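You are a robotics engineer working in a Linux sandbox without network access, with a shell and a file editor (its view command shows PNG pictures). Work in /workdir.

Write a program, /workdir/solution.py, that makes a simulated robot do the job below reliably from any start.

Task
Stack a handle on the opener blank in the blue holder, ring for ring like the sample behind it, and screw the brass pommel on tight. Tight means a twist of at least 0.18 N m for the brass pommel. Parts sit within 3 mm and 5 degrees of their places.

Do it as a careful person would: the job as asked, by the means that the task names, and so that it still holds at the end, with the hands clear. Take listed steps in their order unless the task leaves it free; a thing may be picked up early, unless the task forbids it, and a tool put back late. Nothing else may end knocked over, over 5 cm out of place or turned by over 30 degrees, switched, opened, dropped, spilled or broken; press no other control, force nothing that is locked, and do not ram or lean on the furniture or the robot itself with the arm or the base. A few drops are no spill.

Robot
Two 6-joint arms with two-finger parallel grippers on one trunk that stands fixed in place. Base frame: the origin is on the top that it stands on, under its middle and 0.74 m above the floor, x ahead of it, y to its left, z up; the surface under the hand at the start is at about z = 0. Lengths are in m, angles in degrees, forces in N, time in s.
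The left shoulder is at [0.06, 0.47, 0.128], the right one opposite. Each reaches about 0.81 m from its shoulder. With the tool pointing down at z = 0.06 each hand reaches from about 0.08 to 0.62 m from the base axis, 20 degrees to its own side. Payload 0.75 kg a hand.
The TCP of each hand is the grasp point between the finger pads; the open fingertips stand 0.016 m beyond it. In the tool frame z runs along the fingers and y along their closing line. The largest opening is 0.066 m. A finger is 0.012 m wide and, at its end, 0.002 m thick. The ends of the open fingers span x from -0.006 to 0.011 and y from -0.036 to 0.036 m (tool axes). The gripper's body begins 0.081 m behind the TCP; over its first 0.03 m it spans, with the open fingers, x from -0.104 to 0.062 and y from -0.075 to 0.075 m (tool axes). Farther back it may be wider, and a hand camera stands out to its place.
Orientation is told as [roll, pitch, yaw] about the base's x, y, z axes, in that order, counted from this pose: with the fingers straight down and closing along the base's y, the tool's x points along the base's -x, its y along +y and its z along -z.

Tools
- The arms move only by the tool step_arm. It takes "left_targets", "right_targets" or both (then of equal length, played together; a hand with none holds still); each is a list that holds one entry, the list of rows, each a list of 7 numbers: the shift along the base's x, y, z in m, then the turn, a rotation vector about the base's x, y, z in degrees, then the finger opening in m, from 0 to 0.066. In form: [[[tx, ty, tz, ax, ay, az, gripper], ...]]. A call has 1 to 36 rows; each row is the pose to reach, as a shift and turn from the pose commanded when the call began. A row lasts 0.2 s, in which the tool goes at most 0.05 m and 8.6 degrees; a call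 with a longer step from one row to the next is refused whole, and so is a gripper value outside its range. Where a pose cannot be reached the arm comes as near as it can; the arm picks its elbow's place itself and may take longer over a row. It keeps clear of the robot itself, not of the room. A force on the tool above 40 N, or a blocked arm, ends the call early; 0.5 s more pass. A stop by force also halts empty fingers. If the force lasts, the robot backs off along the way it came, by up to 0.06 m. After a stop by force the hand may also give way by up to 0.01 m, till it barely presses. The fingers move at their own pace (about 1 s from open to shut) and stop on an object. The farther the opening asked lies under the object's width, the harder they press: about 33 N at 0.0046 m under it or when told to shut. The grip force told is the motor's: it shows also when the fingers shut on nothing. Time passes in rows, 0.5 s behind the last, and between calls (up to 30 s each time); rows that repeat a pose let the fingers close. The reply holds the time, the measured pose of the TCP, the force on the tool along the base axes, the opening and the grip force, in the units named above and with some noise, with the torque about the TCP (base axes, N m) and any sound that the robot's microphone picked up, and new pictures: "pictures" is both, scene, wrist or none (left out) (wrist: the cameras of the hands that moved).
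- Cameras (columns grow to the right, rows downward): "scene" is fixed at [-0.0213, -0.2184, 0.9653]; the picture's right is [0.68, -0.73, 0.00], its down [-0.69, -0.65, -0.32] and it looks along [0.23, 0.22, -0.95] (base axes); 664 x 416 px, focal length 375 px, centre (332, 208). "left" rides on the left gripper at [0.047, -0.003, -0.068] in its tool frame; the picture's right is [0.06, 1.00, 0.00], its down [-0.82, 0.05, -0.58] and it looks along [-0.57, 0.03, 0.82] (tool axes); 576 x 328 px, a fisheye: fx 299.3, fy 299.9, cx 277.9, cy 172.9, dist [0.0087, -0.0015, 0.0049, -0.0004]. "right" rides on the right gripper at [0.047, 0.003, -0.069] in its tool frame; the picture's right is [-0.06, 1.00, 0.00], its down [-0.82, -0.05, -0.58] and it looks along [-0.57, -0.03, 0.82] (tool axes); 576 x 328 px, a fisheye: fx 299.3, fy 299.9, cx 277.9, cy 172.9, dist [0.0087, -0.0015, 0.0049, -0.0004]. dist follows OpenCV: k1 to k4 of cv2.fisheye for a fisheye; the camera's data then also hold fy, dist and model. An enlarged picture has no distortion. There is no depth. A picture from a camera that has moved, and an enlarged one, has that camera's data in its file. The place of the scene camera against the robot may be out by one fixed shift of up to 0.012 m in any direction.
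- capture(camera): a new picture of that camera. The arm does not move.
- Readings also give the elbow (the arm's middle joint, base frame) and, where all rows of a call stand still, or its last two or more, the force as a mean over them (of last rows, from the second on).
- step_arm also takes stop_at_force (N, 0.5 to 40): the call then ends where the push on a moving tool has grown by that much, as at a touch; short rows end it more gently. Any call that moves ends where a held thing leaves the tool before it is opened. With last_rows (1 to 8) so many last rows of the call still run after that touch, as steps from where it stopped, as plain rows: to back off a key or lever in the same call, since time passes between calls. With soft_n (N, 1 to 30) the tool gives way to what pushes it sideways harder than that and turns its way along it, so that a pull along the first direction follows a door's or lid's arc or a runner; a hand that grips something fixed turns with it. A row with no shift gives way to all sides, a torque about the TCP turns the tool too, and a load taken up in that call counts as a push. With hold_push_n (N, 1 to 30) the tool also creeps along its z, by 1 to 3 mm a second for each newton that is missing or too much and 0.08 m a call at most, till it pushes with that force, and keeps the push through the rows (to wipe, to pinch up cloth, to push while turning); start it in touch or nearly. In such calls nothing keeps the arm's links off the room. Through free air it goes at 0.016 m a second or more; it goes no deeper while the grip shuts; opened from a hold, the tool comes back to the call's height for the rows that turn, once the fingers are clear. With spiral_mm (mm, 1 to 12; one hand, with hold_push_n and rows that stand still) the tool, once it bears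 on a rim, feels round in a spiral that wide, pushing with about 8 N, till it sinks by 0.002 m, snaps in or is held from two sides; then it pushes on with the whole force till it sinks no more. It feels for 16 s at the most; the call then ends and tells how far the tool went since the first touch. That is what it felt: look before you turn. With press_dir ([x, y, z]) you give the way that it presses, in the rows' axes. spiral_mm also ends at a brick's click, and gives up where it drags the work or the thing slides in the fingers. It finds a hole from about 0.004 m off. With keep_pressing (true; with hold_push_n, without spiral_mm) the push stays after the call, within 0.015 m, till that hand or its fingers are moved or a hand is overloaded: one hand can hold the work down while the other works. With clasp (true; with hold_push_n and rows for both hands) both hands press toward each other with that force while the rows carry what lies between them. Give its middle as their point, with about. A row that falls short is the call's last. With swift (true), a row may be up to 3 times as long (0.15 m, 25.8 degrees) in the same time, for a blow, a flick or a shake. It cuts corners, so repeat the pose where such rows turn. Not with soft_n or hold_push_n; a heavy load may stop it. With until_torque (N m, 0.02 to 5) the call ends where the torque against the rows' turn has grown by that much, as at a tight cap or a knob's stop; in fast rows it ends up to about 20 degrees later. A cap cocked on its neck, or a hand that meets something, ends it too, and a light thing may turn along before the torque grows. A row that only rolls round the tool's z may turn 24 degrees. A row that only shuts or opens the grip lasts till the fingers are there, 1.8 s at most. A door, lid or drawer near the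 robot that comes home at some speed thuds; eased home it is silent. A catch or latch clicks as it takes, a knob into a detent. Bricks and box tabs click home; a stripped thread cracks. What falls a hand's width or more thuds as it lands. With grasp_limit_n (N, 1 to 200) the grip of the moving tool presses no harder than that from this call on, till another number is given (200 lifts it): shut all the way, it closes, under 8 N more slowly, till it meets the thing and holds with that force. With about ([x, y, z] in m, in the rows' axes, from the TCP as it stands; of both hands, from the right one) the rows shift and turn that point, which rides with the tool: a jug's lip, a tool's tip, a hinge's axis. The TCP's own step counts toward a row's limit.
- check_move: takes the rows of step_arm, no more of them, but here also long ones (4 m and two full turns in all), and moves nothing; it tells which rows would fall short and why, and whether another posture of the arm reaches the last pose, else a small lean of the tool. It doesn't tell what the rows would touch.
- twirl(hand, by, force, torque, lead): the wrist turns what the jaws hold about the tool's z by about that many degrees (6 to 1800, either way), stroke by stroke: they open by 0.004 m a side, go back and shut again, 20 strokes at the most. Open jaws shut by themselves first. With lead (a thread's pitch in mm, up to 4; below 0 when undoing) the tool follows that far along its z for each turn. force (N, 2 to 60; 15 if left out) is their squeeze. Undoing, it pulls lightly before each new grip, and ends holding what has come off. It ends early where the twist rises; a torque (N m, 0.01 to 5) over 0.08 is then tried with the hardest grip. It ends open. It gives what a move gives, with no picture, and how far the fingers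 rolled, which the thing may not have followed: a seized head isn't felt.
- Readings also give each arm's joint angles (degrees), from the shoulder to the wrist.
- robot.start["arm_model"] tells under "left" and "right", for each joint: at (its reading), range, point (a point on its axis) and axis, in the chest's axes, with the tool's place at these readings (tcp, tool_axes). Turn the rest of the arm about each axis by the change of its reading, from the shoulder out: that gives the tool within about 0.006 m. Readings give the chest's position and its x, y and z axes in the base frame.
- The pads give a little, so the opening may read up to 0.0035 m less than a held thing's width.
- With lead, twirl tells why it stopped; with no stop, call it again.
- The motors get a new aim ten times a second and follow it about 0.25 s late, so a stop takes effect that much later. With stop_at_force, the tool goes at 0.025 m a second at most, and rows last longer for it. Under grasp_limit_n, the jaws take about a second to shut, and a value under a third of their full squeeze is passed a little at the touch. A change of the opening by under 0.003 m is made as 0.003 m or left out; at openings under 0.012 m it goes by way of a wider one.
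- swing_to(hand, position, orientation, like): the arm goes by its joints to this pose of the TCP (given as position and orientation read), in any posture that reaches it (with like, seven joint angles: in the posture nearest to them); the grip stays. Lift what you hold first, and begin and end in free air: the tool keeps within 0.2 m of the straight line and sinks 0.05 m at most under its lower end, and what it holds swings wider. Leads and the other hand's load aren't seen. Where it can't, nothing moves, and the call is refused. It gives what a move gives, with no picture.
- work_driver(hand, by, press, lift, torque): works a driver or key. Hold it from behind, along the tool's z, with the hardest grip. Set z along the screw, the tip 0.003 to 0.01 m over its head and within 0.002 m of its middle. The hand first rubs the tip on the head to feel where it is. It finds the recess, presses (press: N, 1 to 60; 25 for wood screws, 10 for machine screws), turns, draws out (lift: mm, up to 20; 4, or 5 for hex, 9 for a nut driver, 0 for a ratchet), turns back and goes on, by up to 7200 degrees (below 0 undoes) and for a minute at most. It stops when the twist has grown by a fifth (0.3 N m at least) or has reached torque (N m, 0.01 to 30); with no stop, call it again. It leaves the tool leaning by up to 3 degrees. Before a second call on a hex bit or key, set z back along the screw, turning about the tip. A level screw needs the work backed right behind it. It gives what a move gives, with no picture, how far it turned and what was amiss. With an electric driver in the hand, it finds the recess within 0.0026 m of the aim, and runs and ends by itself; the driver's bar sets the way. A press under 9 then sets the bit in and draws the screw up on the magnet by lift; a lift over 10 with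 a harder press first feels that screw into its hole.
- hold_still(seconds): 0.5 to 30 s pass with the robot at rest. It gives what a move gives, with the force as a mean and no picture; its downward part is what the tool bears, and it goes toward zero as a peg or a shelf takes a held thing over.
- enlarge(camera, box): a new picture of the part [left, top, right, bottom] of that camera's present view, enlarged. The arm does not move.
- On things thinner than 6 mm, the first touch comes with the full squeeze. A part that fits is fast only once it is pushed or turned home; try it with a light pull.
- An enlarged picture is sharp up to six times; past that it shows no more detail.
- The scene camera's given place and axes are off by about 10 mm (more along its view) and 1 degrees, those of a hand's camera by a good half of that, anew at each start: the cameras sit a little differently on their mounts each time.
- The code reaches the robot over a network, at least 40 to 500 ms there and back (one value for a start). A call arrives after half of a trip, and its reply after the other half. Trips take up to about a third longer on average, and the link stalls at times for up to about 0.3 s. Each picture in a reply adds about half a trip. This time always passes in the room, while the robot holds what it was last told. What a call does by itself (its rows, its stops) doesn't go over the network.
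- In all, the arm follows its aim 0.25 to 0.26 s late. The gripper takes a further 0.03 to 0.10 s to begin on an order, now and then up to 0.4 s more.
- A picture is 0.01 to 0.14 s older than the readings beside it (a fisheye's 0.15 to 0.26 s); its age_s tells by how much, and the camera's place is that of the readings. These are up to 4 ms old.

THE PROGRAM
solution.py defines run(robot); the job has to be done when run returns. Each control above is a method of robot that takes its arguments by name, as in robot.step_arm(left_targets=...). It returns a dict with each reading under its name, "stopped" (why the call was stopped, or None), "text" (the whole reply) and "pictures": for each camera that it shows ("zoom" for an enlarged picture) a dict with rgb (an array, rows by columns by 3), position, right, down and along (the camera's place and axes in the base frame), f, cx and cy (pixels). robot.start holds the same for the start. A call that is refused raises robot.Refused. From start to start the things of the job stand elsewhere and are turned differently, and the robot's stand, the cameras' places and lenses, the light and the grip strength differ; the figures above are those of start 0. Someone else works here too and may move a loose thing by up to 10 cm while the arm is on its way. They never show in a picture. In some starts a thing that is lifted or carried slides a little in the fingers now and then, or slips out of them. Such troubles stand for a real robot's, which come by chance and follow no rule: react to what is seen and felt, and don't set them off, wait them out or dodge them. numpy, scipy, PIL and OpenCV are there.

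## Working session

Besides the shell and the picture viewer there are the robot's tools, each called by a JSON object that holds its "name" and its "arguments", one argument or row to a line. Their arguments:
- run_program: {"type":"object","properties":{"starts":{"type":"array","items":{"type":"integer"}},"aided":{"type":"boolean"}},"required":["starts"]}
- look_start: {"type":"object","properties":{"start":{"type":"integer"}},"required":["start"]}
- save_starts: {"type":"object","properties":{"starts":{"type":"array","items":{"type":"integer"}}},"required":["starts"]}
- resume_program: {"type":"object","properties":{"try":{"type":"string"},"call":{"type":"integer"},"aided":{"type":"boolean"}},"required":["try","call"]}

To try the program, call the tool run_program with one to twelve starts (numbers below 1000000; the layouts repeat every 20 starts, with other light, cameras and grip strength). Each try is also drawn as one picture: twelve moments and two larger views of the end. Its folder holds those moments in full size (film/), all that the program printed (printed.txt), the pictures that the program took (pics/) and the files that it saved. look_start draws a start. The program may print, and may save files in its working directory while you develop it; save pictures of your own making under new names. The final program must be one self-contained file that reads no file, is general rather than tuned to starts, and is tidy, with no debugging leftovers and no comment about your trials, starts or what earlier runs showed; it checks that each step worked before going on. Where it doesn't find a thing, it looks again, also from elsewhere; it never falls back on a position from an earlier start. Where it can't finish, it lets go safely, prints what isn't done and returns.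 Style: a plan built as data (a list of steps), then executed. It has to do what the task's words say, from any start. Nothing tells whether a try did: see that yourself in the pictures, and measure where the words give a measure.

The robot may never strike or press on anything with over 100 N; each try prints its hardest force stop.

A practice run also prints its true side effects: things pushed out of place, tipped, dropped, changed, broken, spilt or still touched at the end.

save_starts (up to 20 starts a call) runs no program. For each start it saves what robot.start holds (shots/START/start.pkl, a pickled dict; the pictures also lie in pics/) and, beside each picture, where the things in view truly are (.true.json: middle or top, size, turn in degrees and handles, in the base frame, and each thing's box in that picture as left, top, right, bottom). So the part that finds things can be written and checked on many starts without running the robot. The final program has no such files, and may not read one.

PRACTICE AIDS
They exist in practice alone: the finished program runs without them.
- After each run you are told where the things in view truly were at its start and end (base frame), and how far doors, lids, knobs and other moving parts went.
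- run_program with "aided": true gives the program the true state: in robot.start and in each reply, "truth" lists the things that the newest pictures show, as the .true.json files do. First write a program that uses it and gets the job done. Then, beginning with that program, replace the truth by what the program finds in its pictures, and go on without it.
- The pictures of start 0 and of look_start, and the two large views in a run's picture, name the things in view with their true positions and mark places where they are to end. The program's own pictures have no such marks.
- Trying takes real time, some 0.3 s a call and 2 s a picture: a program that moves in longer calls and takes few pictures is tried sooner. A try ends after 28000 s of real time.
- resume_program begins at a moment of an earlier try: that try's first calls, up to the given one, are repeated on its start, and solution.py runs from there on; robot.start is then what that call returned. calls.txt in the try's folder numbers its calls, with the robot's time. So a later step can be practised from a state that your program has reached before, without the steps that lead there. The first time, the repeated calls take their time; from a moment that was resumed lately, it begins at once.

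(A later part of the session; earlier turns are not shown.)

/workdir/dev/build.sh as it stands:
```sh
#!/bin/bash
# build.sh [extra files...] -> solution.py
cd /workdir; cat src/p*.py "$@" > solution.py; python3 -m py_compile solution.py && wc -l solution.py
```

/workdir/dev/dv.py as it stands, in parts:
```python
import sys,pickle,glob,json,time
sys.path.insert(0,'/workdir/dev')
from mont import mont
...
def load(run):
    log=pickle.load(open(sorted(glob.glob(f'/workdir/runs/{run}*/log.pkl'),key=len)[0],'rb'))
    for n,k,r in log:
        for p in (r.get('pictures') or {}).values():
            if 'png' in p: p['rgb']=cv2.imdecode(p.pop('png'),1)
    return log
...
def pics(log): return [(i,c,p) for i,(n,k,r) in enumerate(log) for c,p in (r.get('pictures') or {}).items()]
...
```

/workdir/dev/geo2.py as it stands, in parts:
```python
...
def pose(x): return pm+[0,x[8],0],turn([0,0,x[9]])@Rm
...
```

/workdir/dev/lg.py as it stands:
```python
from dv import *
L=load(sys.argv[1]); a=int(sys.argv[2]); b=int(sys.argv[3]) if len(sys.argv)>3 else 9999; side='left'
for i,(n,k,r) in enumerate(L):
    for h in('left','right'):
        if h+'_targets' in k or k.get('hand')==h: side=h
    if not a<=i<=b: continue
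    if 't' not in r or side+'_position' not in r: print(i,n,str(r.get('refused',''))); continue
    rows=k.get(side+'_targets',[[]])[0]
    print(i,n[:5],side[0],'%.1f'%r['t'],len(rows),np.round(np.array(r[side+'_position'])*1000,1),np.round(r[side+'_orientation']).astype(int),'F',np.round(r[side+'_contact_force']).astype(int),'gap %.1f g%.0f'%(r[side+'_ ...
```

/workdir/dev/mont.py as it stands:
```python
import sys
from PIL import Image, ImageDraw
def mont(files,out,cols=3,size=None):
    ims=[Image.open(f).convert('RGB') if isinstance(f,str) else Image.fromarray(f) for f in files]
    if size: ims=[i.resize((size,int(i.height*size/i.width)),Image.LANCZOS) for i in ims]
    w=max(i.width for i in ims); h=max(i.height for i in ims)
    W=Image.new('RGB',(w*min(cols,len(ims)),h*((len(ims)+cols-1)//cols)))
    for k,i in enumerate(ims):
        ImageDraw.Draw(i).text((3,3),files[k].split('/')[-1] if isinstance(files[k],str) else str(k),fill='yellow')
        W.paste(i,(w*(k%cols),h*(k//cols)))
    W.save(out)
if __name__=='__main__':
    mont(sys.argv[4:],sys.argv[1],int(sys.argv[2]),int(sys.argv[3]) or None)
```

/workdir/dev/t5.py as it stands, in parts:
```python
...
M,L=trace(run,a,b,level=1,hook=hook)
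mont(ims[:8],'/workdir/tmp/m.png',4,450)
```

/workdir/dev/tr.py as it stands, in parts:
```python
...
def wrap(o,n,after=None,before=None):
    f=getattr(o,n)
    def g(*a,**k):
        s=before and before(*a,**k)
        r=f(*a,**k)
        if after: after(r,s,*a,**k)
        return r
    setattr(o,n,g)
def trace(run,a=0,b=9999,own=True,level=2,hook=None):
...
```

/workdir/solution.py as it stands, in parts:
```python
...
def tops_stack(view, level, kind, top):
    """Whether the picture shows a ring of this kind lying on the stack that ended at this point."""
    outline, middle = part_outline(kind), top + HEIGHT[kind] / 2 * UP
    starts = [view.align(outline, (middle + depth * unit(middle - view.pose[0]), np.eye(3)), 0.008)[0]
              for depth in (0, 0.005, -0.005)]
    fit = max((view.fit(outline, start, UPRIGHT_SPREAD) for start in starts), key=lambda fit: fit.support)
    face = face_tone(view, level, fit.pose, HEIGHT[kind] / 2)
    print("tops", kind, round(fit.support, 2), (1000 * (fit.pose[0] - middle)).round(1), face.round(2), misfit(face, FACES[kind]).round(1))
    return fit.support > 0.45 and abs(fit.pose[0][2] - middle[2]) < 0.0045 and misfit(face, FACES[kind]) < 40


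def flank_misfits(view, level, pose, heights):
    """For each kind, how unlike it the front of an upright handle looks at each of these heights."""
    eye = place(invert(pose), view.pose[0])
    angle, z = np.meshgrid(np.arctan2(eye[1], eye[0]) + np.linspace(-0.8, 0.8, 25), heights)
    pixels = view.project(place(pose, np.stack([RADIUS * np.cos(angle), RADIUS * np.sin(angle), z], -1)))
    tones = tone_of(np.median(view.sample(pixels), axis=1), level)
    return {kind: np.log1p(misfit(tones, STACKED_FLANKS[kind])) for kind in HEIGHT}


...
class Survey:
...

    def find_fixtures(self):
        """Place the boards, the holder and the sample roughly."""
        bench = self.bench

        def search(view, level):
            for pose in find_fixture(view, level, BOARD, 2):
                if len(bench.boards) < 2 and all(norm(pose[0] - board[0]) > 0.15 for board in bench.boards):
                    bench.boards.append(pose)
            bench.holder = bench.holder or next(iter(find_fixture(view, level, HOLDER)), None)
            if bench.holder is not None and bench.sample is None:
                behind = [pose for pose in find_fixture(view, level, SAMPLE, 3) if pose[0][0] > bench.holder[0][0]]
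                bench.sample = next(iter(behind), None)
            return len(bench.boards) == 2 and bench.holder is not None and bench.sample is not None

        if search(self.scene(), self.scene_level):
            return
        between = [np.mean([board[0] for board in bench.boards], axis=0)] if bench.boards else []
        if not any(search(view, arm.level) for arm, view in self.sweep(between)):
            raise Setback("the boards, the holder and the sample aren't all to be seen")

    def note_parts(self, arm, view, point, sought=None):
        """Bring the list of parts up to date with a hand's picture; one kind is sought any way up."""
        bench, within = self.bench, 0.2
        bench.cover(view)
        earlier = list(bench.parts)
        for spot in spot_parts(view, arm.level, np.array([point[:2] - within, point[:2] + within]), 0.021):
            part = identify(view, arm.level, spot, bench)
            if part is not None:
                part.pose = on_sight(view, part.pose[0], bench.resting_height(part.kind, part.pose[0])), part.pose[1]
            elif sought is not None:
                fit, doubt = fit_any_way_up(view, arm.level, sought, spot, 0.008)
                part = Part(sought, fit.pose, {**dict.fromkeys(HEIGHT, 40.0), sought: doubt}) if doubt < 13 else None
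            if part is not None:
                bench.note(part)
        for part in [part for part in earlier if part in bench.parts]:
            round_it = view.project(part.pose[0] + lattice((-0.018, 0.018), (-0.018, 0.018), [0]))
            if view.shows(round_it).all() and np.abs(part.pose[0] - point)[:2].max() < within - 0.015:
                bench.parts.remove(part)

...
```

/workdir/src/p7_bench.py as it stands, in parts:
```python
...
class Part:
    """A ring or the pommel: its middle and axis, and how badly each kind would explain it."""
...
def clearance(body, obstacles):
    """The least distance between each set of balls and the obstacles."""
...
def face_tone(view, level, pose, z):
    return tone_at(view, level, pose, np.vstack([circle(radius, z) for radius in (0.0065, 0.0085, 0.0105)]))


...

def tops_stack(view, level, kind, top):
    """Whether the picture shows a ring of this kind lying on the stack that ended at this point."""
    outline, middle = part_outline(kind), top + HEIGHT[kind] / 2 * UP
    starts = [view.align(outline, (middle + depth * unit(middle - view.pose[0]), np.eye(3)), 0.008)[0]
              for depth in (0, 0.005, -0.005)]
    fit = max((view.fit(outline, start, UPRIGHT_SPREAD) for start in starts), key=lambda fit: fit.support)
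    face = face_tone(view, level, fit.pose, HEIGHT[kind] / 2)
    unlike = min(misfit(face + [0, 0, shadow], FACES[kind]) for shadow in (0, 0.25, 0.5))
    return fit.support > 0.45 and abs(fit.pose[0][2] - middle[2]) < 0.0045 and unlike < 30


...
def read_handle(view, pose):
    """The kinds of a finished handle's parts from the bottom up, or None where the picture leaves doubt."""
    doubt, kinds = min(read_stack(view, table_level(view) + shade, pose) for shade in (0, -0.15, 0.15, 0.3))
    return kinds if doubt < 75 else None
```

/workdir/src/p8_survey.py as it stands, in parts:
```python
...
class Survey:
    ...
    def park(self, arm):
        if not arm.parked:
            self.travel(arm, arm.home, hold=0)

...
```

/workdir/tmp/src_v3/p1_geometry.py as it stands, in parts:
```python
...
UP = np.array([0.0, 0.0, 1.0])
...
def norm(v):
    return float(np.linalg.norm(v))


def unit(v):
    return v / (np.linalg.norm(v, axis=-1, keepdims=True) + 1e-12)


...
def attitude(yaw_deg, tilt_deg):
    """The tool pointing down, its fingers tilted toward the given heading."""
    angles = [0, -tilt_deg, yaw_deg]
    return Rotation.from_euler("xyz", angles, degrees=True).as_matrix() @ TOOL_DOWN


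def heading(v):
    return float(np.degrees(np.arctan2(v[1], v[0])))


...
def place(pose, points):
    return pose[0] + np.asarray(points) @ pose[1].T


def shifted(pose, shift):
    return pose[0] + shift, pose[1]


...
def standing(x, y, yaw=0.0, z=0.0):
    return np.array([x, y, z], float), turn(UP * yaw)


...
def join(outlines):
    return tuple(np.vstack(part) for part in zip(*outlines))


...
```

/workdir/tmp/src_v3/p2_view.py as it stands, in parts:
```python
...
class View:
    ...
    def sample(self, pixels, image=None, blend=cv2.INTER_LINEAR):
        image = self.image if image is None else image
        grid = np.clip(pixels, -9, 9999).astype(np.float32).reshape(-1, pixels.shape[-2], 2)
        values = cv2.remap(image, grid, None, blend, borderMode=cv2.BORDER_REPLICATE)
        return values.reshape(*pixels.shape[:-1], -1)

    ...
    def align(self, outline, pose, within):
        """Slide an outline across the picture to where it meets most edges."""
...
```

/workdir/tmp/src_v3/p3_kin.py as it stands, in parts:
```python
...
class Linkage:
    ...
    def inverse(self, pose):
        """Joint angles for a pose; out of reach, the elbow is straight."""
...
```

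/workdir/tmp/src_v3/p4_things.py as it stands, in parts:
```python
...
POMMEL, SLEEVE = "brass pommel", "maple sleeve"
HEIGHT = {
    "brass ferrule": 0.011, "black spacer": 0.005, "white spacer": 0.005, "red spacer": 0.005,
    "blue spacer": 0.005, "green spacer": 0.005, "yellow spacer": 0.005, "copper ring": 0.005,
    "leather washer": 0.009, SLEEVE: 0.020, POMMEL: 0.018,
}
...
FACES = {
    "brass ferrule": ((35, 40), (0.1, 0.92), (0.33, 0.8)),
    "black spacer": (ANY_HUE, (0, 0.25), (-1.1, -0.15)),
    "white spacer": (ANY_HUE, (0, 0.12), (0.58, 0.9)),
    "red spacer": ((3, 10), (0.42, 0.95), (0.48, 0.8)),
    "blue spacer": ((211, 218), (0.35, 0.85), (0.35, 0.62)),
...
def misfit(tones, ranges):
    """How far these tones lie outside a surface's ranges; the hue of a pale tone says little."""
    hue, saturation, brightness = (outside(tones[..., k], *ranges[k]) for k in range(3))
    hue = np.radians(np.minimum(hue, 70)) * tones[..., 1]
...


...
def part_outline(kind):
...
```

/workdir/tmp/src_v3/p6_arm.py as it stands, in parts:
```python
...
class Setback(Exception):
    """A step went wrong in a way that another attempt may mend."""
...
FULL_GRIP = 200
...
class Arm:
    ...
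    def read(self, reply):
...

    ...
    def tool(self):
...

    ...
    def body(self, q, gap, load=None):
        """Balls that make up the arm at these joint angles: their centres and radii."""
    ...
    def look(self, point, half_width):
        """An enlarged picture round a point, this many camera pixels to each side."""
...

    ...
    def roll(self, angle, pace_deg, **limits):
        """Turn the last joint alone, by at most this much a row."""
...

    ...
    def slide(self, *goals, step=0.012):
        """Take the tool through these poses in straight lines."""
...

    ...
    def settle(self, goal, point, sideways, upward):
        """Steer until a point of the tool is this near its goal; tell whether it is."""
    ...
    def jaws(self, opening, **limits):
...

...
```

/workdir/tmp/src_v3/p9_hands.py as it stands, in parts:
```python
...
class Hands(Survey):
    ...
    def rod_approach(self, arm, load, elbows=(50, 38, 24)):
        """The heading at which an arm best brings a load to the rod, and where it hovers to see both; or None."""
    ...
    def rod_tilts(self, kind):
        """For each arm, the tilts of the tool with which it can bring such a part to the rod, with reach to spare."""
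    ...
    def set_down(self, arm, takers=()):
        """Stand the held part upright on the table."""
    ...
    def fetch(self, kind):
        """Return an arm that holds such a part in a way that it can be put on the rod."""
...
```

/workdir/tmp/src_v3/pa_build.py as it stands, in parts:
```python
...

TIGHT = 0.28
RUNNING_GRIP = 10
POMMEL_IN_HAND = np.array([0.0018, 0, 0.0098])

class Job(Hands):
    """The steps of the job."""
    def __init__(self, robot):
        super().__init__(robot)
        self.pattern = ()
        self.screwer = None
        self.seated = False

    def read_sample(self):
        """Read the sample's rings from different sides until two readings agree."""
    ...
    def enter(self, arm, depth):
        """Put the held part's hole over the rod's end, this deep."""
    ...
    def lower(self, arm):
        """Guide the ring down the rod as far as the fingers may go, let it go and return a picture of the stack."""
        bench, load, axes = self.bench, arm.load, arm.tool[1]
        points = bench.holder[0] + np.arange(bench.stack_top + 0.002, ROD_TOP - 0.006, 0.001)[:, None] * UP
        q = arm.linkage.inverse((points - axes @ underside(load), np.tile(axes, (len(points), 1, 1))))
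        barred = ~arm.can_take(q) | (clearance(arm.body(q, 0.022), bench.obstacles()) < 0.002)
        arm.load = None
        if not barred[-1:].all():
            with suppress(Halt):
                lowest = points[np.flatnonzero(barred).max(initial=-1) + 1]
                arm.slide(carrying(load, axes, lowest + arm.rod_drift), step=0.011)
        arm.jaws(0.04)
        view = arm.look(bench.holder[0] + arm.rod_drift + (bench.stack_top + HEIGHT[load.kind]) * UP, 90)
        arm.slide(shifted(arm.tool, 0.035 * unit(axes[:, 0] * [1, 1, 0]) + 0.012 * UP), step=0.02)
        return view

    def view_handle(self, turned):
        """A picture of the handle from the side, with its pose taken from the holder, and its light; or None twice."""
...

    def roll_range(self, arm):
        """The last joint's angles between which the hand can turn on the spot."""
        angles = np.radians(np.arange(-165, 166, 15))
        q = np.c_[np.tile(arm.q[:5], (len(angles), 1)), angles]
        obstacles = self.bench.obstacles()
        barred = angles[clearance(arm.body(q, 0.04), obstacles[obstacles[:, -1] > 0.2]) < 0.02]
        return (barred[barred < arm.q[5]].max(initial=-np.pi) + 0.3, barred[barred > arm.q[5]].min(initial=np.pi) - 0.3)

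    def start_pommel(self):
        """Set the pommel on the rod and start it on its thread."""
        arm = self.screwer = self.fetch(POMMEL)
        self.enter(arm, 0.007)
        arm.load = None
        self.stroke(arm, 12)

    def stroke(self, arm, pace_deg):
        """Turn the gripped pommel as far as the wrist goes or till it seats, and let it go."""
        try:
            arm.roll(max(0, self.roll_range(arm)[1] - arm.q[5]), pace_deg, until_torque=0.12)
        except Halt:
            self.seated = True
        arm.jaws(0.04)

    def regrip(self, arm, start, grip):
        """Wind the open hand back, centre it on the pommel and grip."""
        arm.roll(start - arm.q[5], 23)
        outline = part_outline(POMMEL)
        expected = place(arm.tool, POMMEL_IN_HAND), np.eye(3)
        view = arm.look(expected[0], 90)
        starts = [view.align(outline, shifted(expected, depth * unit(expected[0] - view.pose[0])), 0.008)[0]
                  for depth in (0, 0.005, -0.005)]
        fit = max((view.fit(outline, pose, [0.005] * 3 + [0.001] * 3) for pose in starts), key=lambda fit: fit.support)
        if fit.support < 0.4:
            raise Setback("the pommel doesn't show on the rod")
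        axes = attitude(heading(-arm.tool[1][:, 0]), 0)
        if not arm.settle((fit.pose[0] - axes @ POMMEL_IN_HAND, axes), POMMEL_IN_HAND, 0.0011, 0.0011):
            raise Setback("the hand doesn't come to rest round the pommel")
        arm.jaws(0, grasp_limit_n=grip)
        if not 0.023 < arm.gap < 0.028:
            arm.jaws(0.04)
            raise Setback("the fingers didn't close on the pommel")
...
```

```bash
cd /workdir; python3 - <<'E'
def sub(f,a,b):
    s=open(f).read(); assert s.count(a)==1,(f,a,s.count(a)); open(f,'w').write(s.replace(a,b))
sub('src/p7_bench.py','''def tops_stack(view''','''def has_face_of(view, level, kind, pose):
    """Whether the top of a part at this pose has this kind's colour, in the light or in the hand's shadow."""
    face = face_tone(view, level, pose, HEIGHT[kind] * (0.35 if kind == POMMEL else 0.5))
    return min(misfit(face + [0, 0, shadow], FACES[kind]) for shadow in (0, 0.25, 0.5)) < 30


def tops_stack(view''')
sub('src/p7_bench.py','''    face = face_tone(view, level, fit.pose, HEIGHT[kind] / 2)
    unlike = min(misfit(face + [0, 0, shadow], FACES[kind]) for shadow in (0, 0.25, 0.5))
    return fit.support > 0.45 and abs(fit.pose[0][2] - middle[2]) < 0.0045 and unlike < 30
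''','''    return fit.support > 0.45 and abs(fit.pose[0][2] - middle[2]) < 0.0045 and has_face_of(view, level, kind, fit.pose)
''')
s=open('src/pa_build.py').read()
a=s.index('    def roll_range(self, arm):')
s=s[:a]+'''    def roll_range(self, arm):
        """The last joint's angles between which the hand can turn on the spot."""
        angles = np.radians(np.arange(-165, 166, 15))
        q = np.c_[np.tile(arm.q[:5], (len(angles), 1)), angles]
        obstacles = self.bench.obstacles()
        room = clearance(arm.body(q, 0.04), obstacles[obstacles[:, -1] > 0.21])
        barred = angles[room < min(0.02, np.median(room))]
        return barred[barred < arm.q[5]].max(initial=-np.pi) + 0.3, barred[barred > arm.q[5]].min(initial=np.pi) - 0.3

    def find_pommel(self, arm):
        """Find the pommel on the rod between the open fingers; tell whether it is there."""
        outline, expected = part_outline(POMMEL), (self.pommel, np.eye(3))
        for attempt in range(2):
            if attempt:
                arm.slide(shifted(arm.tool, 0.008 * UP), step=0.004)
            view = arm.look(self.pommel, 90)
            starts = [view.align(outline, shifted(expected, depth * unit(self.pommel - view.pose[0])), 0.008)[0]
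                      for depth in (0, 0.002, -0.002, 0.005, -0.005)]
            fit = max((view.fit(outline, pose, [0.005, 0.005, 0.002] + [0.001] * 3) for pose in (expected, *starts)),
                      key=lambda fit: fit.support - 30 * abs(fit.pose[0][2] - self.pommel[2]))
            if fit.support > 0.5 and has_face_of(view, arm.level, POMMEL, fit.pose):
                self.pommel = fit.pose[0]
                return True
        return False

    def grip_pommel(self, arm, grip):
        """Centre the open hand on the pommel and grip."""
        axes = attitude(heading(-arm.tool[1][:, 0]), 0)
        arm.opening = AJAR
        if not arm.settle((self.pommel - axes @ POMMEL_IN_HAND, axes), POMMEL_IN_HAND, 0.0011, 0.0011):
            raise Setback("the hand doesn't come to rest round the pommel")
        arm.jaws(0, grasp_limit_n=grip)
        if not 0.023 < arm.gap < 0.028:
            arm.jaws(AJAR)
            self.find_pommel(arm)
            raise Setback("the fingers didn't close on the pommel")

    def wind_back(self, arm):
        """Let the pommel go, make room for the next turn and tell whether the pommel is still there."""
        low, high = self.roll_range(arm)
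        arm.jaws(AJAR)
        arm.roll((max(low, min(arm.q[5] - 0.1, high - 2)) if self.seated else low) - arm.q[5], 23)
        return self.find_pommel(arm)

    def stroke(self, arm, pace_deg):
        """Turn the gripped pommel as far as the wrist goes or till it seats; return by how many turns."""
        start = arm.q[5]
        try:
            arm.roll(max(0, self.roll_range(arm)[1] - start), pace_deg, until_torque=SEATING_TWIST)
        except Halt:
            self.seated = True
        turns = (arm.q[5] - start) / (2 * np.pi)
        self.pommel = self.pommel - PITCH * turns * UP
        return turns

    def start_pommel(self):
        """Set the pommel on the rod, start it on its thread and see that it stays there."""
        arm = self.screwer = self.fetch(POMMEL)
        self.enter(arm, 0.007)
        self.pommel, self.last_seen[POMMEL] = place(arm.tool, arm.load.pose[0]), self.bench.tip
        arm.load, self.seated = None, False
        self.stroke(arm, 12)
        if not self.wind_back(arm):
            self.withdraw(arm)
            raise Setback("the pommel didn't stay on the rod")

    def run_down(self):
        """Turn the pommel with a light grip, stroke by stroke, till it seats."""
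        arm, turns = self.screwer, 0
        while not self.seated:
            if turns > MOST_TURNS:
                raise Setback("the pommel doesn't seat")
            self.grip_pommel(arm, RUNNING_GRIP)
            turns += max(0.15, self.stroke(arm, 15))
            self.wind_back(arm)

    def tighten(self):
        """Turn the seated pommel on in small steps, with the full grip, until the wrist feels the twist."""
        self.run_down()
        arm, twists = self.screwer, [0.0]
        self.grip_pommel(arm, FULL_GRIP)
        with suppress(Halt):
            while len(twists) < 30 and sum(twists[-2:]) / 2 < AIMED_TWIST:
                arm.roll(np.radians(3), 4)
                twists.append(arm.twist)
        reached = np.convolve(twists, [0.5, 0.5]).max()
        print("DBG twists", np.round(twists, 2).tolist())
        if reached < TIGHT + WRIST_FRICTION:
            self.seated = reached > SEATING_TWIST + WRIST_FRICTION
            self.wind_back(arm)
            raise Setback(f"the twist rose to only {reached:.2f} N m")
        self.withdraw(arm)

    def compare(self):
        """See from the side that the handle reads like the sample."""
        views = (self.view_handle(turned)[0] for turned in (0, 40, -40))
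        if not any(read_handle(view, self.bench.holder) == self.pattern for view in views if view):
            raise Setback("the handle doesn't look like the sample")

    def withdraw(self, arm):
        """Open a hand and lift it off whatever it was round."""
        arm.jaws(max(AJAR, arm.opening))
        arm.slide(shifted(arm.tool, 0.025 * UP))

    def clear_hands(self):
        """Set down what the hands may still hold, and park them."""
        for arm in sorted(self.arms, key=lambda arm: arm.parked):
            if arm.load is not None:
                self.set_down(arm)
            elif norm(arm.tool[0] - self.pommel) < 0.03:
                self.withdraw(arm)
            self.park(arm)

    def recover(self):
        """Take stock after a setback."""
        for arm in self.arms:
            if arm.load is not None and arm.gap < 0.02:
                self.last_seen[arm.load.kind] = arm.tool[0]
                arm.load = None


# ---------------------------------------------------------------- the plan

@dataclass(frozen=True)
class Step:
    aim: str
    action: object
    arguments: tuple = ()
    attempts: int = 3


def looking_plan(job):
    return [
        Step("check the hand cameras", job.seat_cameras),
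        Step("find the boards, the holder and the sample", job.find_fixtures),
        Step("look over the left board", job.survey_with, ("left",)),
        Step("look over the right board", job.survey_with, ("right",)),
        Step("read the sample", job.read_sample),
    ]


def building_plan(job):
    rings = job.pattern[:-1]
    return [
        *(Step(f"stack ring {number} ({kind})", job.stack, (kind,), 8) for number, kind in enumerate(rings, 1)),
        Step("start the pommel on the rod", job.start_pommel, attempts=8),
        Step("screw the pommel down", job.run_down, attempts=5),
        Step("tighten the pommel", job.tighten, attempts=5),
        Step("compare the handle with the sample", job.compare, attempts=2),
    ]


def execute(job, plan):
    """Do the steps in their order, each as often as it takes and may; return the aims of those left undone."""
    for index, step in enumerate(plan):
        for _ in range(step.attempts):
            try:
                step.action(*step.arguments)
                break
            except (Setback, job.robot.Refused, ValueError, cv2.error) as setback:
                print(f"{step.aim}: {setback}")
                job.recover()
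        else:
            return [step.aim for step in plan[index:]]
    return []


def run(robot):
    job = Job(robot)
    undone = execute(job, looking_plan(job))
    if undone:
        undone += ["stack the rings", "screw the pommel on"]
    else:
        undone = execute(job, building_plan(job))
    undone += execute(job, [Step("clear the hands", job.clear_hands)])
    print("Not done: " + "; ".join(undone) if undone else "The handle is stacked and its pommel is tight.")
'''
s=s.replace('''TIGHT = 0.28
RUNNING_GRIP = 10
''','''# Twists in N m; the wrist's reading also holds its own friction and some noise.
TIGHT, WRIST_FRICTION, AIMED_TWIST, SEATING_TWIST = 0.18, 0.08, 0.33, 0.12
PITCH, MOST_TURNS = 0.001, 6
RUNNING_GRIP = 10
AJAR = 0.04
''')
s=s.replace('''        self.screwer = None
        self.seated = False
''','''        self.screwer = None
        self.pommel = np.zeros(3)
        self.seated = False
''')
s=s.replace('''        arm.jaws(0.04)
        view = arm.look(bench''','''        arm.jaws(AJAR)
        view = arm.look(bench''').replace('arm.body(q, 0.04), obstacles[obs','arm.body(q, AJAR), obstacles[obs')
open('src/pa_build.py','w').write(s)
E
cat > dev/t6.py <<'E'
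from dv import *
import tr
# roll ranges for all holders
st=start(1)
class Rb:
    start=st
    class Refused(Exception): pass
J=Job(Rb)
for h in [(0.25,0),(0.1,0.05),(0.2,0),(0.3,-0.1),(0.3,0.05),(0.2,-0.05),(0.15,0.1),(0.15,0),(0.3,-0.05),(0.2,0.05),(0.25,0.05),(0.25,0.1)]:
    J.bench.holder=standing(*h); J.bench.sample=standing(h[0]+.21,h[1]-.13); J.bench.stacked=['maple sleeve']*5
    t=J.rod_tilts(POMMEL); out=[]
    for arm in J.arms:
        if t[arm]:
            yaw,hover=J.rod_approach(arm,Part(POMMEL,(np.array([0.002,0,0.01]),attitude(0,0).T)))
            arm.q=arm.linkage.inverse((J.bench.tip+0.012*UP,attitude(yaw,0)))
            out.append((arm.side,np.degrees(arm.q[[2,5]]).round(),np.degrees(J.roll_range(arm)).round()))
    print(h,out)
# pommel colour on logged pictures
for run,idx in (('018_start1',range(331,470)),('018_start3',range(276,306))):
    V=[]
    def hook(M,P):
        tr.wrap(M.View,'fit',lambda r,s,v,ol,*x,**k:V.append((M.R.i,v,r)))
    M,L=tr.trace(run,9999,idx[-1],level=0,hook=hook)
    arm=M.job.screwer; seen=set()
    for i,v,f in V:
        if i in idx and i not in seen and f.support>0.75:
            seen.add(i); face=face_tone(v,arm.level,f.pose,0.0063)
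            if len(seen)<6: print(run,i,face.round(2),min(misfit(face+[0,0,s],FACES[POMMEL]) for s in (0,.25,.5)).round(1))
E
cd dev; python3 t6.py
```

```text
(0.25, 0) [('left', array([  47., -145.]), array([-163.,  163.])), ('right', array([  47., -145.]), array([-163.,  163.]))]
(0.1, 0.05) [('left', array([  79., -145.]), array([-163.,   58.]))]
(0.2, 0) [('left', array([  55., -145.]), array([-163.,  163.])), ('right', array([  55., -145.]), array([-163.,  163.]))]
(0.3, -0.1) [('right', array([  73., -145.]), array([-163.,  163.]))]
(0.3, 0.05) [('left', array([  58., -145.]), array([-163.,  163.]))]
(0.2, -0.05) [('right', array([  72., -145.]), array([-163.,  163.]))]
(0.15, 0.1) [('left', array([  90., -145.]), array([-163.,  163.]))]
(0.15, 0) [('left', array([  60., -145.]), array([-163.,  163.])), ('right', array([  60., -145.]), array([-163.,  163.]))]
(0.3, -0.05) [('right', array([  58., -145.]), array([-163.,  163.]))]
(0.2, 0.05) [('left', array([  72., -145.]), array([-163.,  163.]))]
(0.25, 0.05) [('left', array([  66., -145.]), array([-163.,  163.]))]
(0.25, 0.1) [('left', array([  80., -145.]), array([-163.,  163.]))]
End 470 step_arm
018_start1 332 [41.43  0.73  0.31] 0.4
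018_start1 338 [39.34  0.72  0.32] 0.0
018_start1 345 [40.27  0.74  0.34] 0.0
018_start1 351 [40.09  0.72  0.34] 0.0
018_start1 357 [40.77  0.73  0.29] 0.1
End 306 step_arm
018_start3 278 [42.91  0.63  0.27] 1.1
018_start3 284 [42.75  0.64  0.22] 1.0
018_start3 290 [43.2   0.66  0.28] 1.5
018_start3 296 [40.68  0.71  0.34] 0.1
018_start3 303 [42.05  0.89  0.16] 1.6
```

```bash
cd /workdir; python3 - <<'E'
old=open('runs/018_start1/solution.py').read()
def grab(start,end): a=old.index(start); return old[a:old.index(end,a)]
import textwrap
s=grab('def tops_stack','def flank_misfits').replace('    print("tops"','    ("tops"')+textwrap.dedent(grab('    def find_fixtures','    def note_parts'))+'Survey.find_fixtures=find_fixtures\nRESUME=("018_start1",322)\n'
open('tmp/x.py','w').write('\n'+s)
E
dev/build.sh tmp/x.py dev/hyb.py
```

```text
2047 solution.py
```

{"name": "resume_program", "arguments": {
  "try": "018_start1",
  "call": 322
}}

```text
start 1: the program ran to its end; ended at 539 s after 0 calls; force stops 0; side effects: op pommel is still touched; picture: runs/020_start1/film.png
truly, at the start (base frame, m): brass ferrule middle [0.192, 0.234, 0.023], turned -57.0 degrees; black spacer middle [0.011, -0.136, 0.02], turned -84.0 degrees; red spacer middle [0.175, 0.154, 0.02], turned -57.0 degrees; white spacer middle [0.081, -0.246, 0.02], turned -84.0 degrees; leather washer middle [0.209, 0.314, 0.022], turned -57.0 degrees; leather washer middle [0.023, -0.251, 0.022], turned -84.0 degrees; copper ring middle [0.112, 0.251, 0.02], turned -57.0 degrees; maple sleeve middle [0.165, 0.028, 0.01], turned 125.0 degrees; copper ring middle [0.069, -0.13, 0.02], turned -84.0 degrees; leather washer middle [0.272, 0.217, 0.022], turned -57.0 degrees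; leather washer middle [0.127, -0.124, 0.022], turned -84.0 degrees; white spacer middle [0.017, -0.194, 0.02], turned -84.0 degrees; blue spacer middle [0.16, 0.283, 0.02], turned -57.0 degrees; black spacer middle [0.241, 0.266, 0.02], turned -57.0 degrees; brass pommel middle [0.075, -0.188, 0.026], turned -84.0 degrees; left ring board middle [0.192, 0.234, 0.011], turned -57.0 degrees
truly, at the end (base frame, m): brass ferrule middle [0.1, 0.05, 0.082], turned -64.0 degrees; black spacer middle [0.1, 0.05, 0.18], turned -47.0 degrees; red spacer middle [0.1, 0.05, 0.094], turned -55.0 degrees; leather washer middle [0.1, 0.05, 0.154], turned -82.0 degrees; copper ring middle [0.1, 0.05, 0.122], turned -52.0 degrees; maple sleeve middle [0.1, 0.05, 0.134], turned -178.0 degrees; copper ring middle [0.1, 0.05, 0.147], turned -27.0 degrees; leather washer middle [0.1, 0.05, 0.163], turned -76.0 degrees; leather washer middle [0.1, 0.05, 0.115], turned -31.0 degrees; blue spacer middle [0.1, 0.05, 0.175], turned -62.0 degrees; black spacer middle [0.1, 0.05, 0.089], turned -81.0 degrees; brass pommel middle [0.206, -0.003, 0.036], turned -97.0 degrees; opener blank middle [0.1, 0.05, 0.1], turned -90.0 degrees; green spacer middle [0.144, 0.204, 0.02], turned -57.0 degrees; right ring board middle [0.074, -0.188, 0.011], turned -84.0 degrees; left ring board middle [0.192, 0.236, 0.011], turned -57.0 degrees
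find the boards, the holder and the sample: the left arm fell short of its goal
Traceback (most recent call last):
  File "solution.py", line 2045, in run
    try: _run(r)
         ~~~~^^^
  File "solution.py", line 1980, in run
    undone = execute(job, looking_plan(job))
  File "solution.py", line 1968, in execute
    step.action(*step.arguments)
    ~~~~~~~~~~~^^^^^^^^^^^^^^^^^
  File "solution.py", line 2013, in find_fixtures
    if search(self.scene(), self.scene_level):
              ~~~~~~~~~~^^
  File "solution.py", line 1214, in scene
    self.park(arm)
    ~~~~~~~~~^^^^^
  File "solution.py", line 1187, in park
    self.travel(arm, arm.home, hold=0)
    ~~~~~~~~~~~^^^^^^^^^^^^^^^^^^^^^^^
  File "solution.py", line 1181, in travel
    arm.play(best[1], hold)
    ~~~~~~~~^^^^^^^^^^^^^^^
  File "solution.py", line 742, in play
    self.send(rows[1:])
    ~~~~~~~~~^^^^^^^^^^
  File "solution.py", line 718, in send
    reply = self.robot.step_arm(**{f"{self.side}_targets": [targets]}, **limits)
  File "solution.py", line 2035, in f
    if s.old[s.i][0]!=n: raise SystemError(f'replay diverged at {s.i}: {n}')
                         ^^^^^^^^^^^^^^^^^^^^^^^^^^^^^^^^^^^^^^^^^^^^^^^^^^^
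SystemError: replay diverged at 25: step_arm
```

```bash
cd /workdir; cat >> tmp/x.py <<'E'
_new=MAST_STEPS; MAST_STEPS=((0.03,1),)
_enter=Job.enter
def enter(self,arm,depth):
    global MAST_STEPS
    if arm.load.kind==POMMEL: MAST_STEPS=_new
    return _enter(self,arm,depth)
Job.enter=enter
E
dev/build.sh tmp/x.py dev/hyb.py; cat > dev/dry.py <<'E'
"""dry run of a resume build: must reach the resume point"""
import sys,importlib.util,os
os.chdir('/workdir/tmp')
sp=importlib.util.spec_from_file_location('s','/workdir/solution.py'); M=importlib.util.module_from_spec(sp); sys.modules['s']=M; sp.loader.exec_module(M)
class R:
    class Refused(Exception): pass
    def __getattr__(s,n): print('reached live call',n); os._exit(0)
M.run(R())
E
python3 -u dev/dry.py
```

```text
2054 solution.py
find the boards, the holder and the sample: the boards, the holder and the sample aren't all to be seen
stack ring 5 (leather washer): the leather washer caught on the rod's end
stack ring 6 (leather washer): the leather washer doesn't show on the stack
reached live call step_arm
```

{"name": "resume_program", "arguments": {
  "try": "018_start1",
  "call": 322
}}

```text
start 1: the program ran to its end; ended at 703 s after 85 calls; force stops 0; side effects: none; picture: runs/021_start1/film.png
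truly, at the start (base frame, m): brass ferrule middle [0.192, 0.234, 0.023], turned -57.0 degrees; black spacer middle [0.011, -0.136, 0.02], turned -84.0 degrees; red spacer middle [0.175, 0.154, 0.02], turned -57.0 degrees; white spacer middle [0.081, -0.246, 0.02], turned -84.0 degrees; leather washer middle [0.209, 0.314, 0.022], turned -57.0 degrees; leather washer middle [0.023, -0.251, 0.022], turned -84.0 degrees; copper ring middle [0.112, 0.251, 0.02], turned -57.0 degrees; maple sleeve middle [0.165, 0.028, 0.01], turned 125.0 degrees; copper ring middle [0.069, -0.13, 0.02], turned -84.0 degrees; leather washer middle [0.272, 0.217, 0.022], turned -57.0 degrees; leather washer middle [0.127, -0.124, 0.022], turned -84.0 degrees; white spacer middle [0.017, -0.194, 0.02], turned -84.0 degrees; blue spacer middle [0.16, 0.283, 0.02], turned -57.0 degrees; black spacer middle [0.241, 0.266, 0.02], turned -57.0 degrees; brass pommel middle [0.075, -0.188, 0.026], turned -84.0 degrees; left ring board middle [0.192, 0.234, 0.011], turned -57.0 degrees
truly, at the end (base frame, m): brass ferrule middle [0.099, 0.052, 0.082], turned -65.0 degrees; black spacer middle [0.097, 0.055, 0.181], turned -50.0 degrees; red spacer middle [0.099, 0.052, 0.095], turned -55.0 degrees; white spacer middle [0.097, 0.055, 0.171], turned -43.0 degrees; leather washer middle [0.098, 0.054, 0.155], turned -83.0 degrees; leather washer middle [0.098, 0.053, 0.107], turned -85.0 degrees; copper ring middle [0.098, 0.053, 0.123], turned -52.0 degrees; maple sleeve middle [0.098, 0.054, 0.136], turned -174.0 degrees; copper ring middle [0.098, 0.054, 0.148], turned -28.0 degrees; leather washer middle [0.097, 0.055, 0.164], turned -78.0 degrees; leather washer middle [0.098, 0.053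, 0.116], turned -31.0 degrees; white spacer middle [0.099, 0.052, 0.1], turned -52.0 degrees; blue spacer middle [0.097, 0.055, 0.176], turned -63.0 degrees; black spacer middle [0.099, 0.052, 0.09], turned -81.0 degrees; brass pommel middle [0.097, 0.056, 0.192], turned -5.0 degrees; left ring board middle [0.192, 0.236, 0.011], turned -57.0 degrees
find the boards, the holder and the sample: the boards, the holder and the sample aren't all to be seen
stack ring 5 (leather washer): the leather washer caught on the rod's end
stack ring 6 (leather washer): the leather washer doesn't show on the stack
DBG twists [0.0, 0.24, 0.22, 0.27, 0.31, 0.26, 0.21, 0.02, 0.01, 0.07, 0.07, 0.16]
The handle is stacked and its pommel is tight.
```

```bash
cd /workdir; python3 dev/lg.py 021_start1 322 420 | cut -c1-190 | awk 'NR<14 || NR>50'
```

```text
322 step_ l 538.4 5 [206.9  -8.9  43.2] [  2   8 -69] F [-1  0 -6] gap 25.3 g23  []
323 step_ l 567.8 24 [113.6  61.7 225.5] [-1 -2 44] F [  0 -10   2] gap 25.3 g23  []
324 enlarge 
325 step_ l 570.1 6 [ 99.5  46.6 217.8] [-2 -1 44] F [ 1 -3  3] gap 25.3 g24  []
326 step_ l 571.0 1 [ 99.7  46.7 214.4] [-1 -1 44] F [ 0 -1  3] gap 25.3 g24  []
327 step_ l 572.7 5 [ 99.7  46.4 203.9] [-1 -2 44] F [ 0 -3 11] gap 25.3 g23  []
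328 enlarge 
329 step_ l 576.6 15 [100.6  45.8 203.3] [   2    1 -128] F [ 0 -2  8] gap 25.3 g23  []
330 step_ l 578.6 1 [100.6  45.8 203.4] [   2    1 -128] F [ 0  2 -2] gap 40.3 g0  []
331 step_ l 581.1 9 [100.6  46.5 200.3] [-2 -1 76] F [0 1 1] gap 40.3 g0  []
332 enlarge 
333 step_ l 582.3 1 [100.4  48.1 207.1] [-2 -1 77] F [-1  7 -4] gap 40.3 g0  []
334 step_ l 584.0 1 [100.3  47.9 209. ] [-2 -1 77] F [0 4 0] gap 25.6 g9  []
372 step_ l 652.3 1 [101.4  49.8 204.7] [   2    1 -128] F [ 0  0 -2] gap 39.9 g0  []
373 step_ l 654.9 9 [101.   49.3 204.9] [-2  0 77] F [ 0 -2  0] gap 39.9 g0  []
374 enlarge 
375 step_ l 656.1 1 [ 99.8  48.1 204.2] [-2  0 77] F [ 1 -8  3] gap 39.9 g0  []
376 step_ l 657.8 1 [ 99.1  48.3 203.9] [-2  0 77] F [ 1 -3  0] gap 25.0 g9  []
377 step_ l 663.4 14 [104.6  50.5 204.4] [   2    1 -128] F [ 5 -2  5] gap 8.6 g4  []
378 step_ l 664.7 1 [ 99.7  49.4 204.6] [   2    1 -128] F [ 1 -3  2] gap 39.6 g0  []
379 step_ l 667.2 9 [ 99.   48.5 205. ] [-2  1 77] F [ 0 -3  0] gap 39.6 g0  []
380 enlarge 
381 step_ l 668.5 1 [ 99.6  48.3 204.4] [-2  0 77] F [-1  9 -4] gap 39.6 g0  []
382 step_ l 670.3 1 [ 99.7  47.9 203.6] [-2 -1 77] F [0 5 0] gap 25.0 g9  []
383 step_ l 674.7 14 [101.2  50.6 204.6] [  2   1 -78] F [-1  5  3] gap 10.3 g4 stopped in row 12 (left hand): the torque grew by the amount asked; the commanded pose is now the measured one
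384 swing l 675.6 0 [100.9  52.8 204.9] [  2   1 -78] F [0 5 2] gap 0.7 g2  []
385 step_ l 677.1 1 [101.7  51.9 204.7] [  2   1 -78] F [ 0 -2  2] gap 40.0 g0  []
386 step_ l 678.4 3 [ 99.1  50.9 205. ] [  1  -1 -14] F [-2 -3  1] gap 40.3 g1  []
387 enlarge 
388 step_ l 679.6 1 [106.2  42.4 204.3] [  1  -2 -14] F [-2  8 -3] gap 40.0 g0  []
389 step_ l 680.7 1 [108.   41.3 204.1] [  0  -2 -14] F [0 9 0] gap 24.8 g23  []
390 step_ l 681.6 1 [108.3  41.2 204.1] [  1  -2 -16] F [-1  8  0] gap 24.8 g23  []
391 step_ l 682.5 1 [108.5  41.  204.1] [  1  -2 -19] F [0 7 0] gap 24.8 g23  []
392 step_ l 683.3 1 [108.4  40.8 204.1] [  1  -2 -22] F [-1  7  0] gap 24.8 g23  []
393 step_ l 684.2 1 [108.5  40.6 204.2] [  1  -2 -26] F [-2  8  0] gap 24.8 g23  []
394 step_ l 685.1 1 [108.6  40.4 204.2] [  1  -2 -28] F [-1  4  0] gap 24.8 g23  []
395 step_ l 686.0 1 [108.6  40.3 204.1] [  1  -2 -32] F [0 2 0] gap 24.8 g23  []
396 step_ l 686.9 1 [108.6  40.2 204.1] [  1  -2 -35] F [0 4 0] gap 24.5 g23  []
397 step_ l 687.8 1 [108.6  40.1 204.1] [  1  -2 -38] F [-1  4  0] gap 24.1 g23  []
398 step_ l 688.7 1 [108.6  40.1 204.2] [  1  -2 -41] F [-1  5  0] gap 23.9 g23  []
399 step_ l 689.7 1 [108.6  39.7 204.3] [  1  -2 -44] F [1 1 3] gap 23.6 g23  []
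400 step_ l 690.6 1 [108.8  39.3 204.2] [  1  -2 -47] F [-1  3  1] gap 23.6 g23  []
401 step_ l 691.7 1 [110.1  38.2 204.7] [  1  -2 -50] F [ 1  2 -2] gap 0.0 g18 stopped in row 1 (left hand): the held thing left the tool; the commanded pose is now the measured one []
402 swing l 692.6 0 [110.2  38.  204.8] [  1  -2 -50] F [ 1 -2 -3] gap 0.0 g18  []
403 step_ l 694.1 1 [109.9  37.7 204.8] [  1  -2 -50] F [-1 -4  0] gap 40.0 g0  []
404 step_ l 695.6 4 [110.1  38.3 229.6] [  1  -2 -50] F [-1 10 -5] gap 40.0 g0  []
405 step_ l 698.5 11 [ 82.6 183.3 237.4] [  3 -30 -87] F [ 1 -6  4] gap 66.0 g0  []
406 enlarge 
407 step_ l 702.9 15 [279.3 469.2 307.9] [0 0 0] F [-6 -1 -6] gap 66.0 g0  []
```

View /workdir/runs/021_start1/film.png

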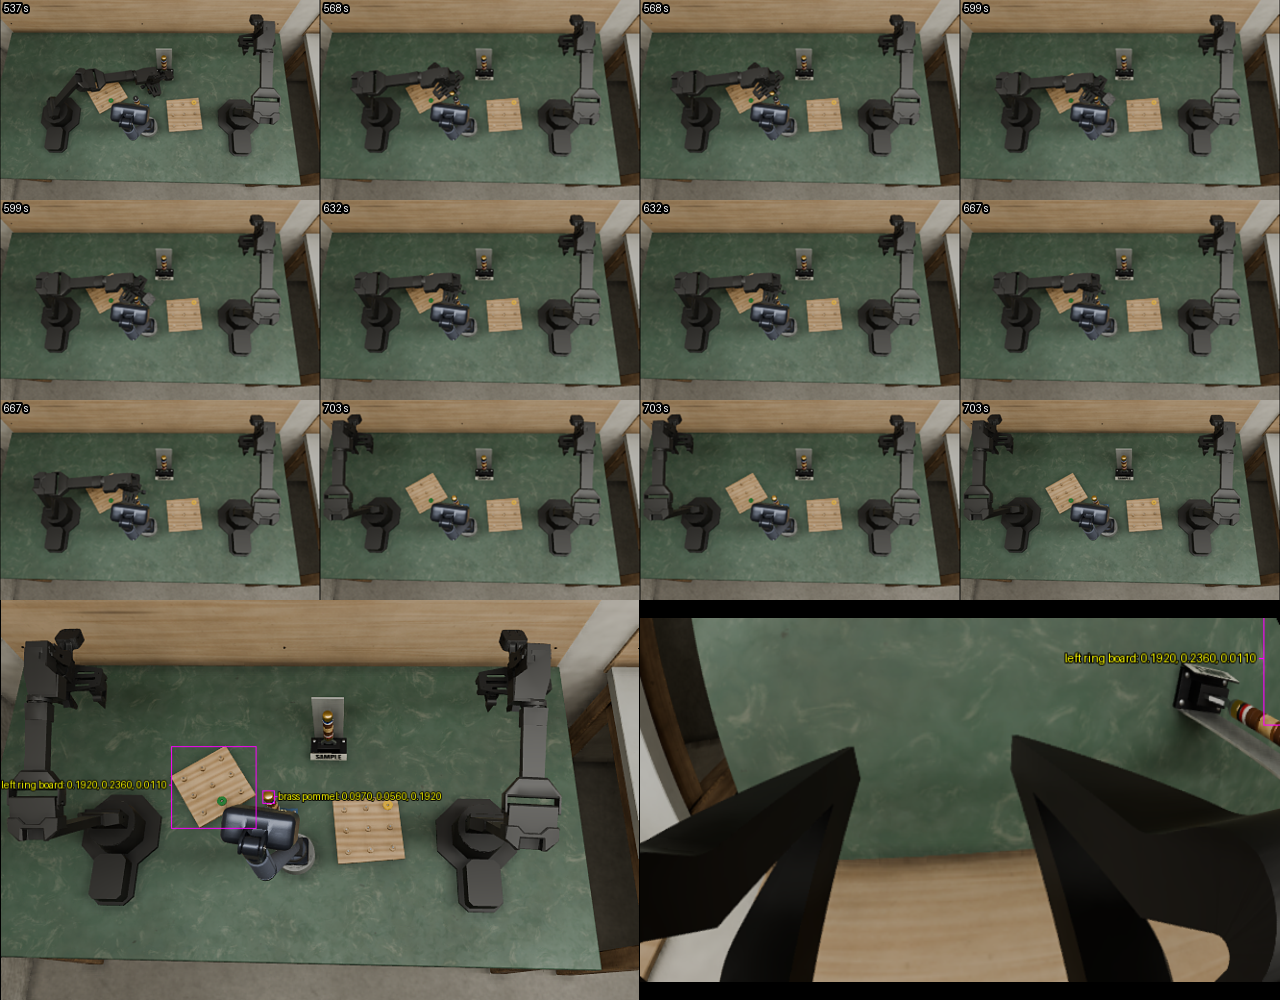

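```bash
cd /workdir; python3 dev/lg.py 021_start1 334 372 | cut -c1-190 | grep ' 1[0-9] \['; python3 - <<'E'
import sys; sys.path.insert(0,'/workdir/dev')
from dv import *
L=load('021_start1')
ims=[]
for i,c,p in pics(L):
    if i>=368:
        im=p['rgb'].copy(); cv2.putText(im,f'{i}',(5,25),0,.8,(255,0,255),2); ims.append(im)
mont(ims,'/workdir/tmp/m.png',3,600)
E
```

```text
335 step_ l 587.5 14 [101.   46.9 209. ] [   1    2 -128] F [0 3 0] gap 25.0 g8  []
341 step_ l 597.6 14 [ 98.9  47.5 205.8] [   1    2 -128] F [ 1 -2  4] gap 25.3 g9  []
348 step_ l 608.6 14 [101.6  47.5 206.1] [   1    2 -128] F [ 0 -1  3] gap 25.6 g9  []
353 step_ l 617.7 14 [101.2  47.9 204.8] [   1    2 -127] F [0 0 2] gap 25.7 g9  []
359 step_ l 628.0 14 [ 99.2  47.6 205.8] [   2    1 -128] F [ 0 -5  0] gap 24.9 g9  []
366 step_ l 638.9 14 [100.6  48.1 203.6] [   2    1 -127] F [ 0 -7  2] gap 25.4 g9  []
371 step_ l 651.0 14 [103.8  50.2 204.4] [   2    1 -127] F [2 3 0] gap 15.9 g10  []
```

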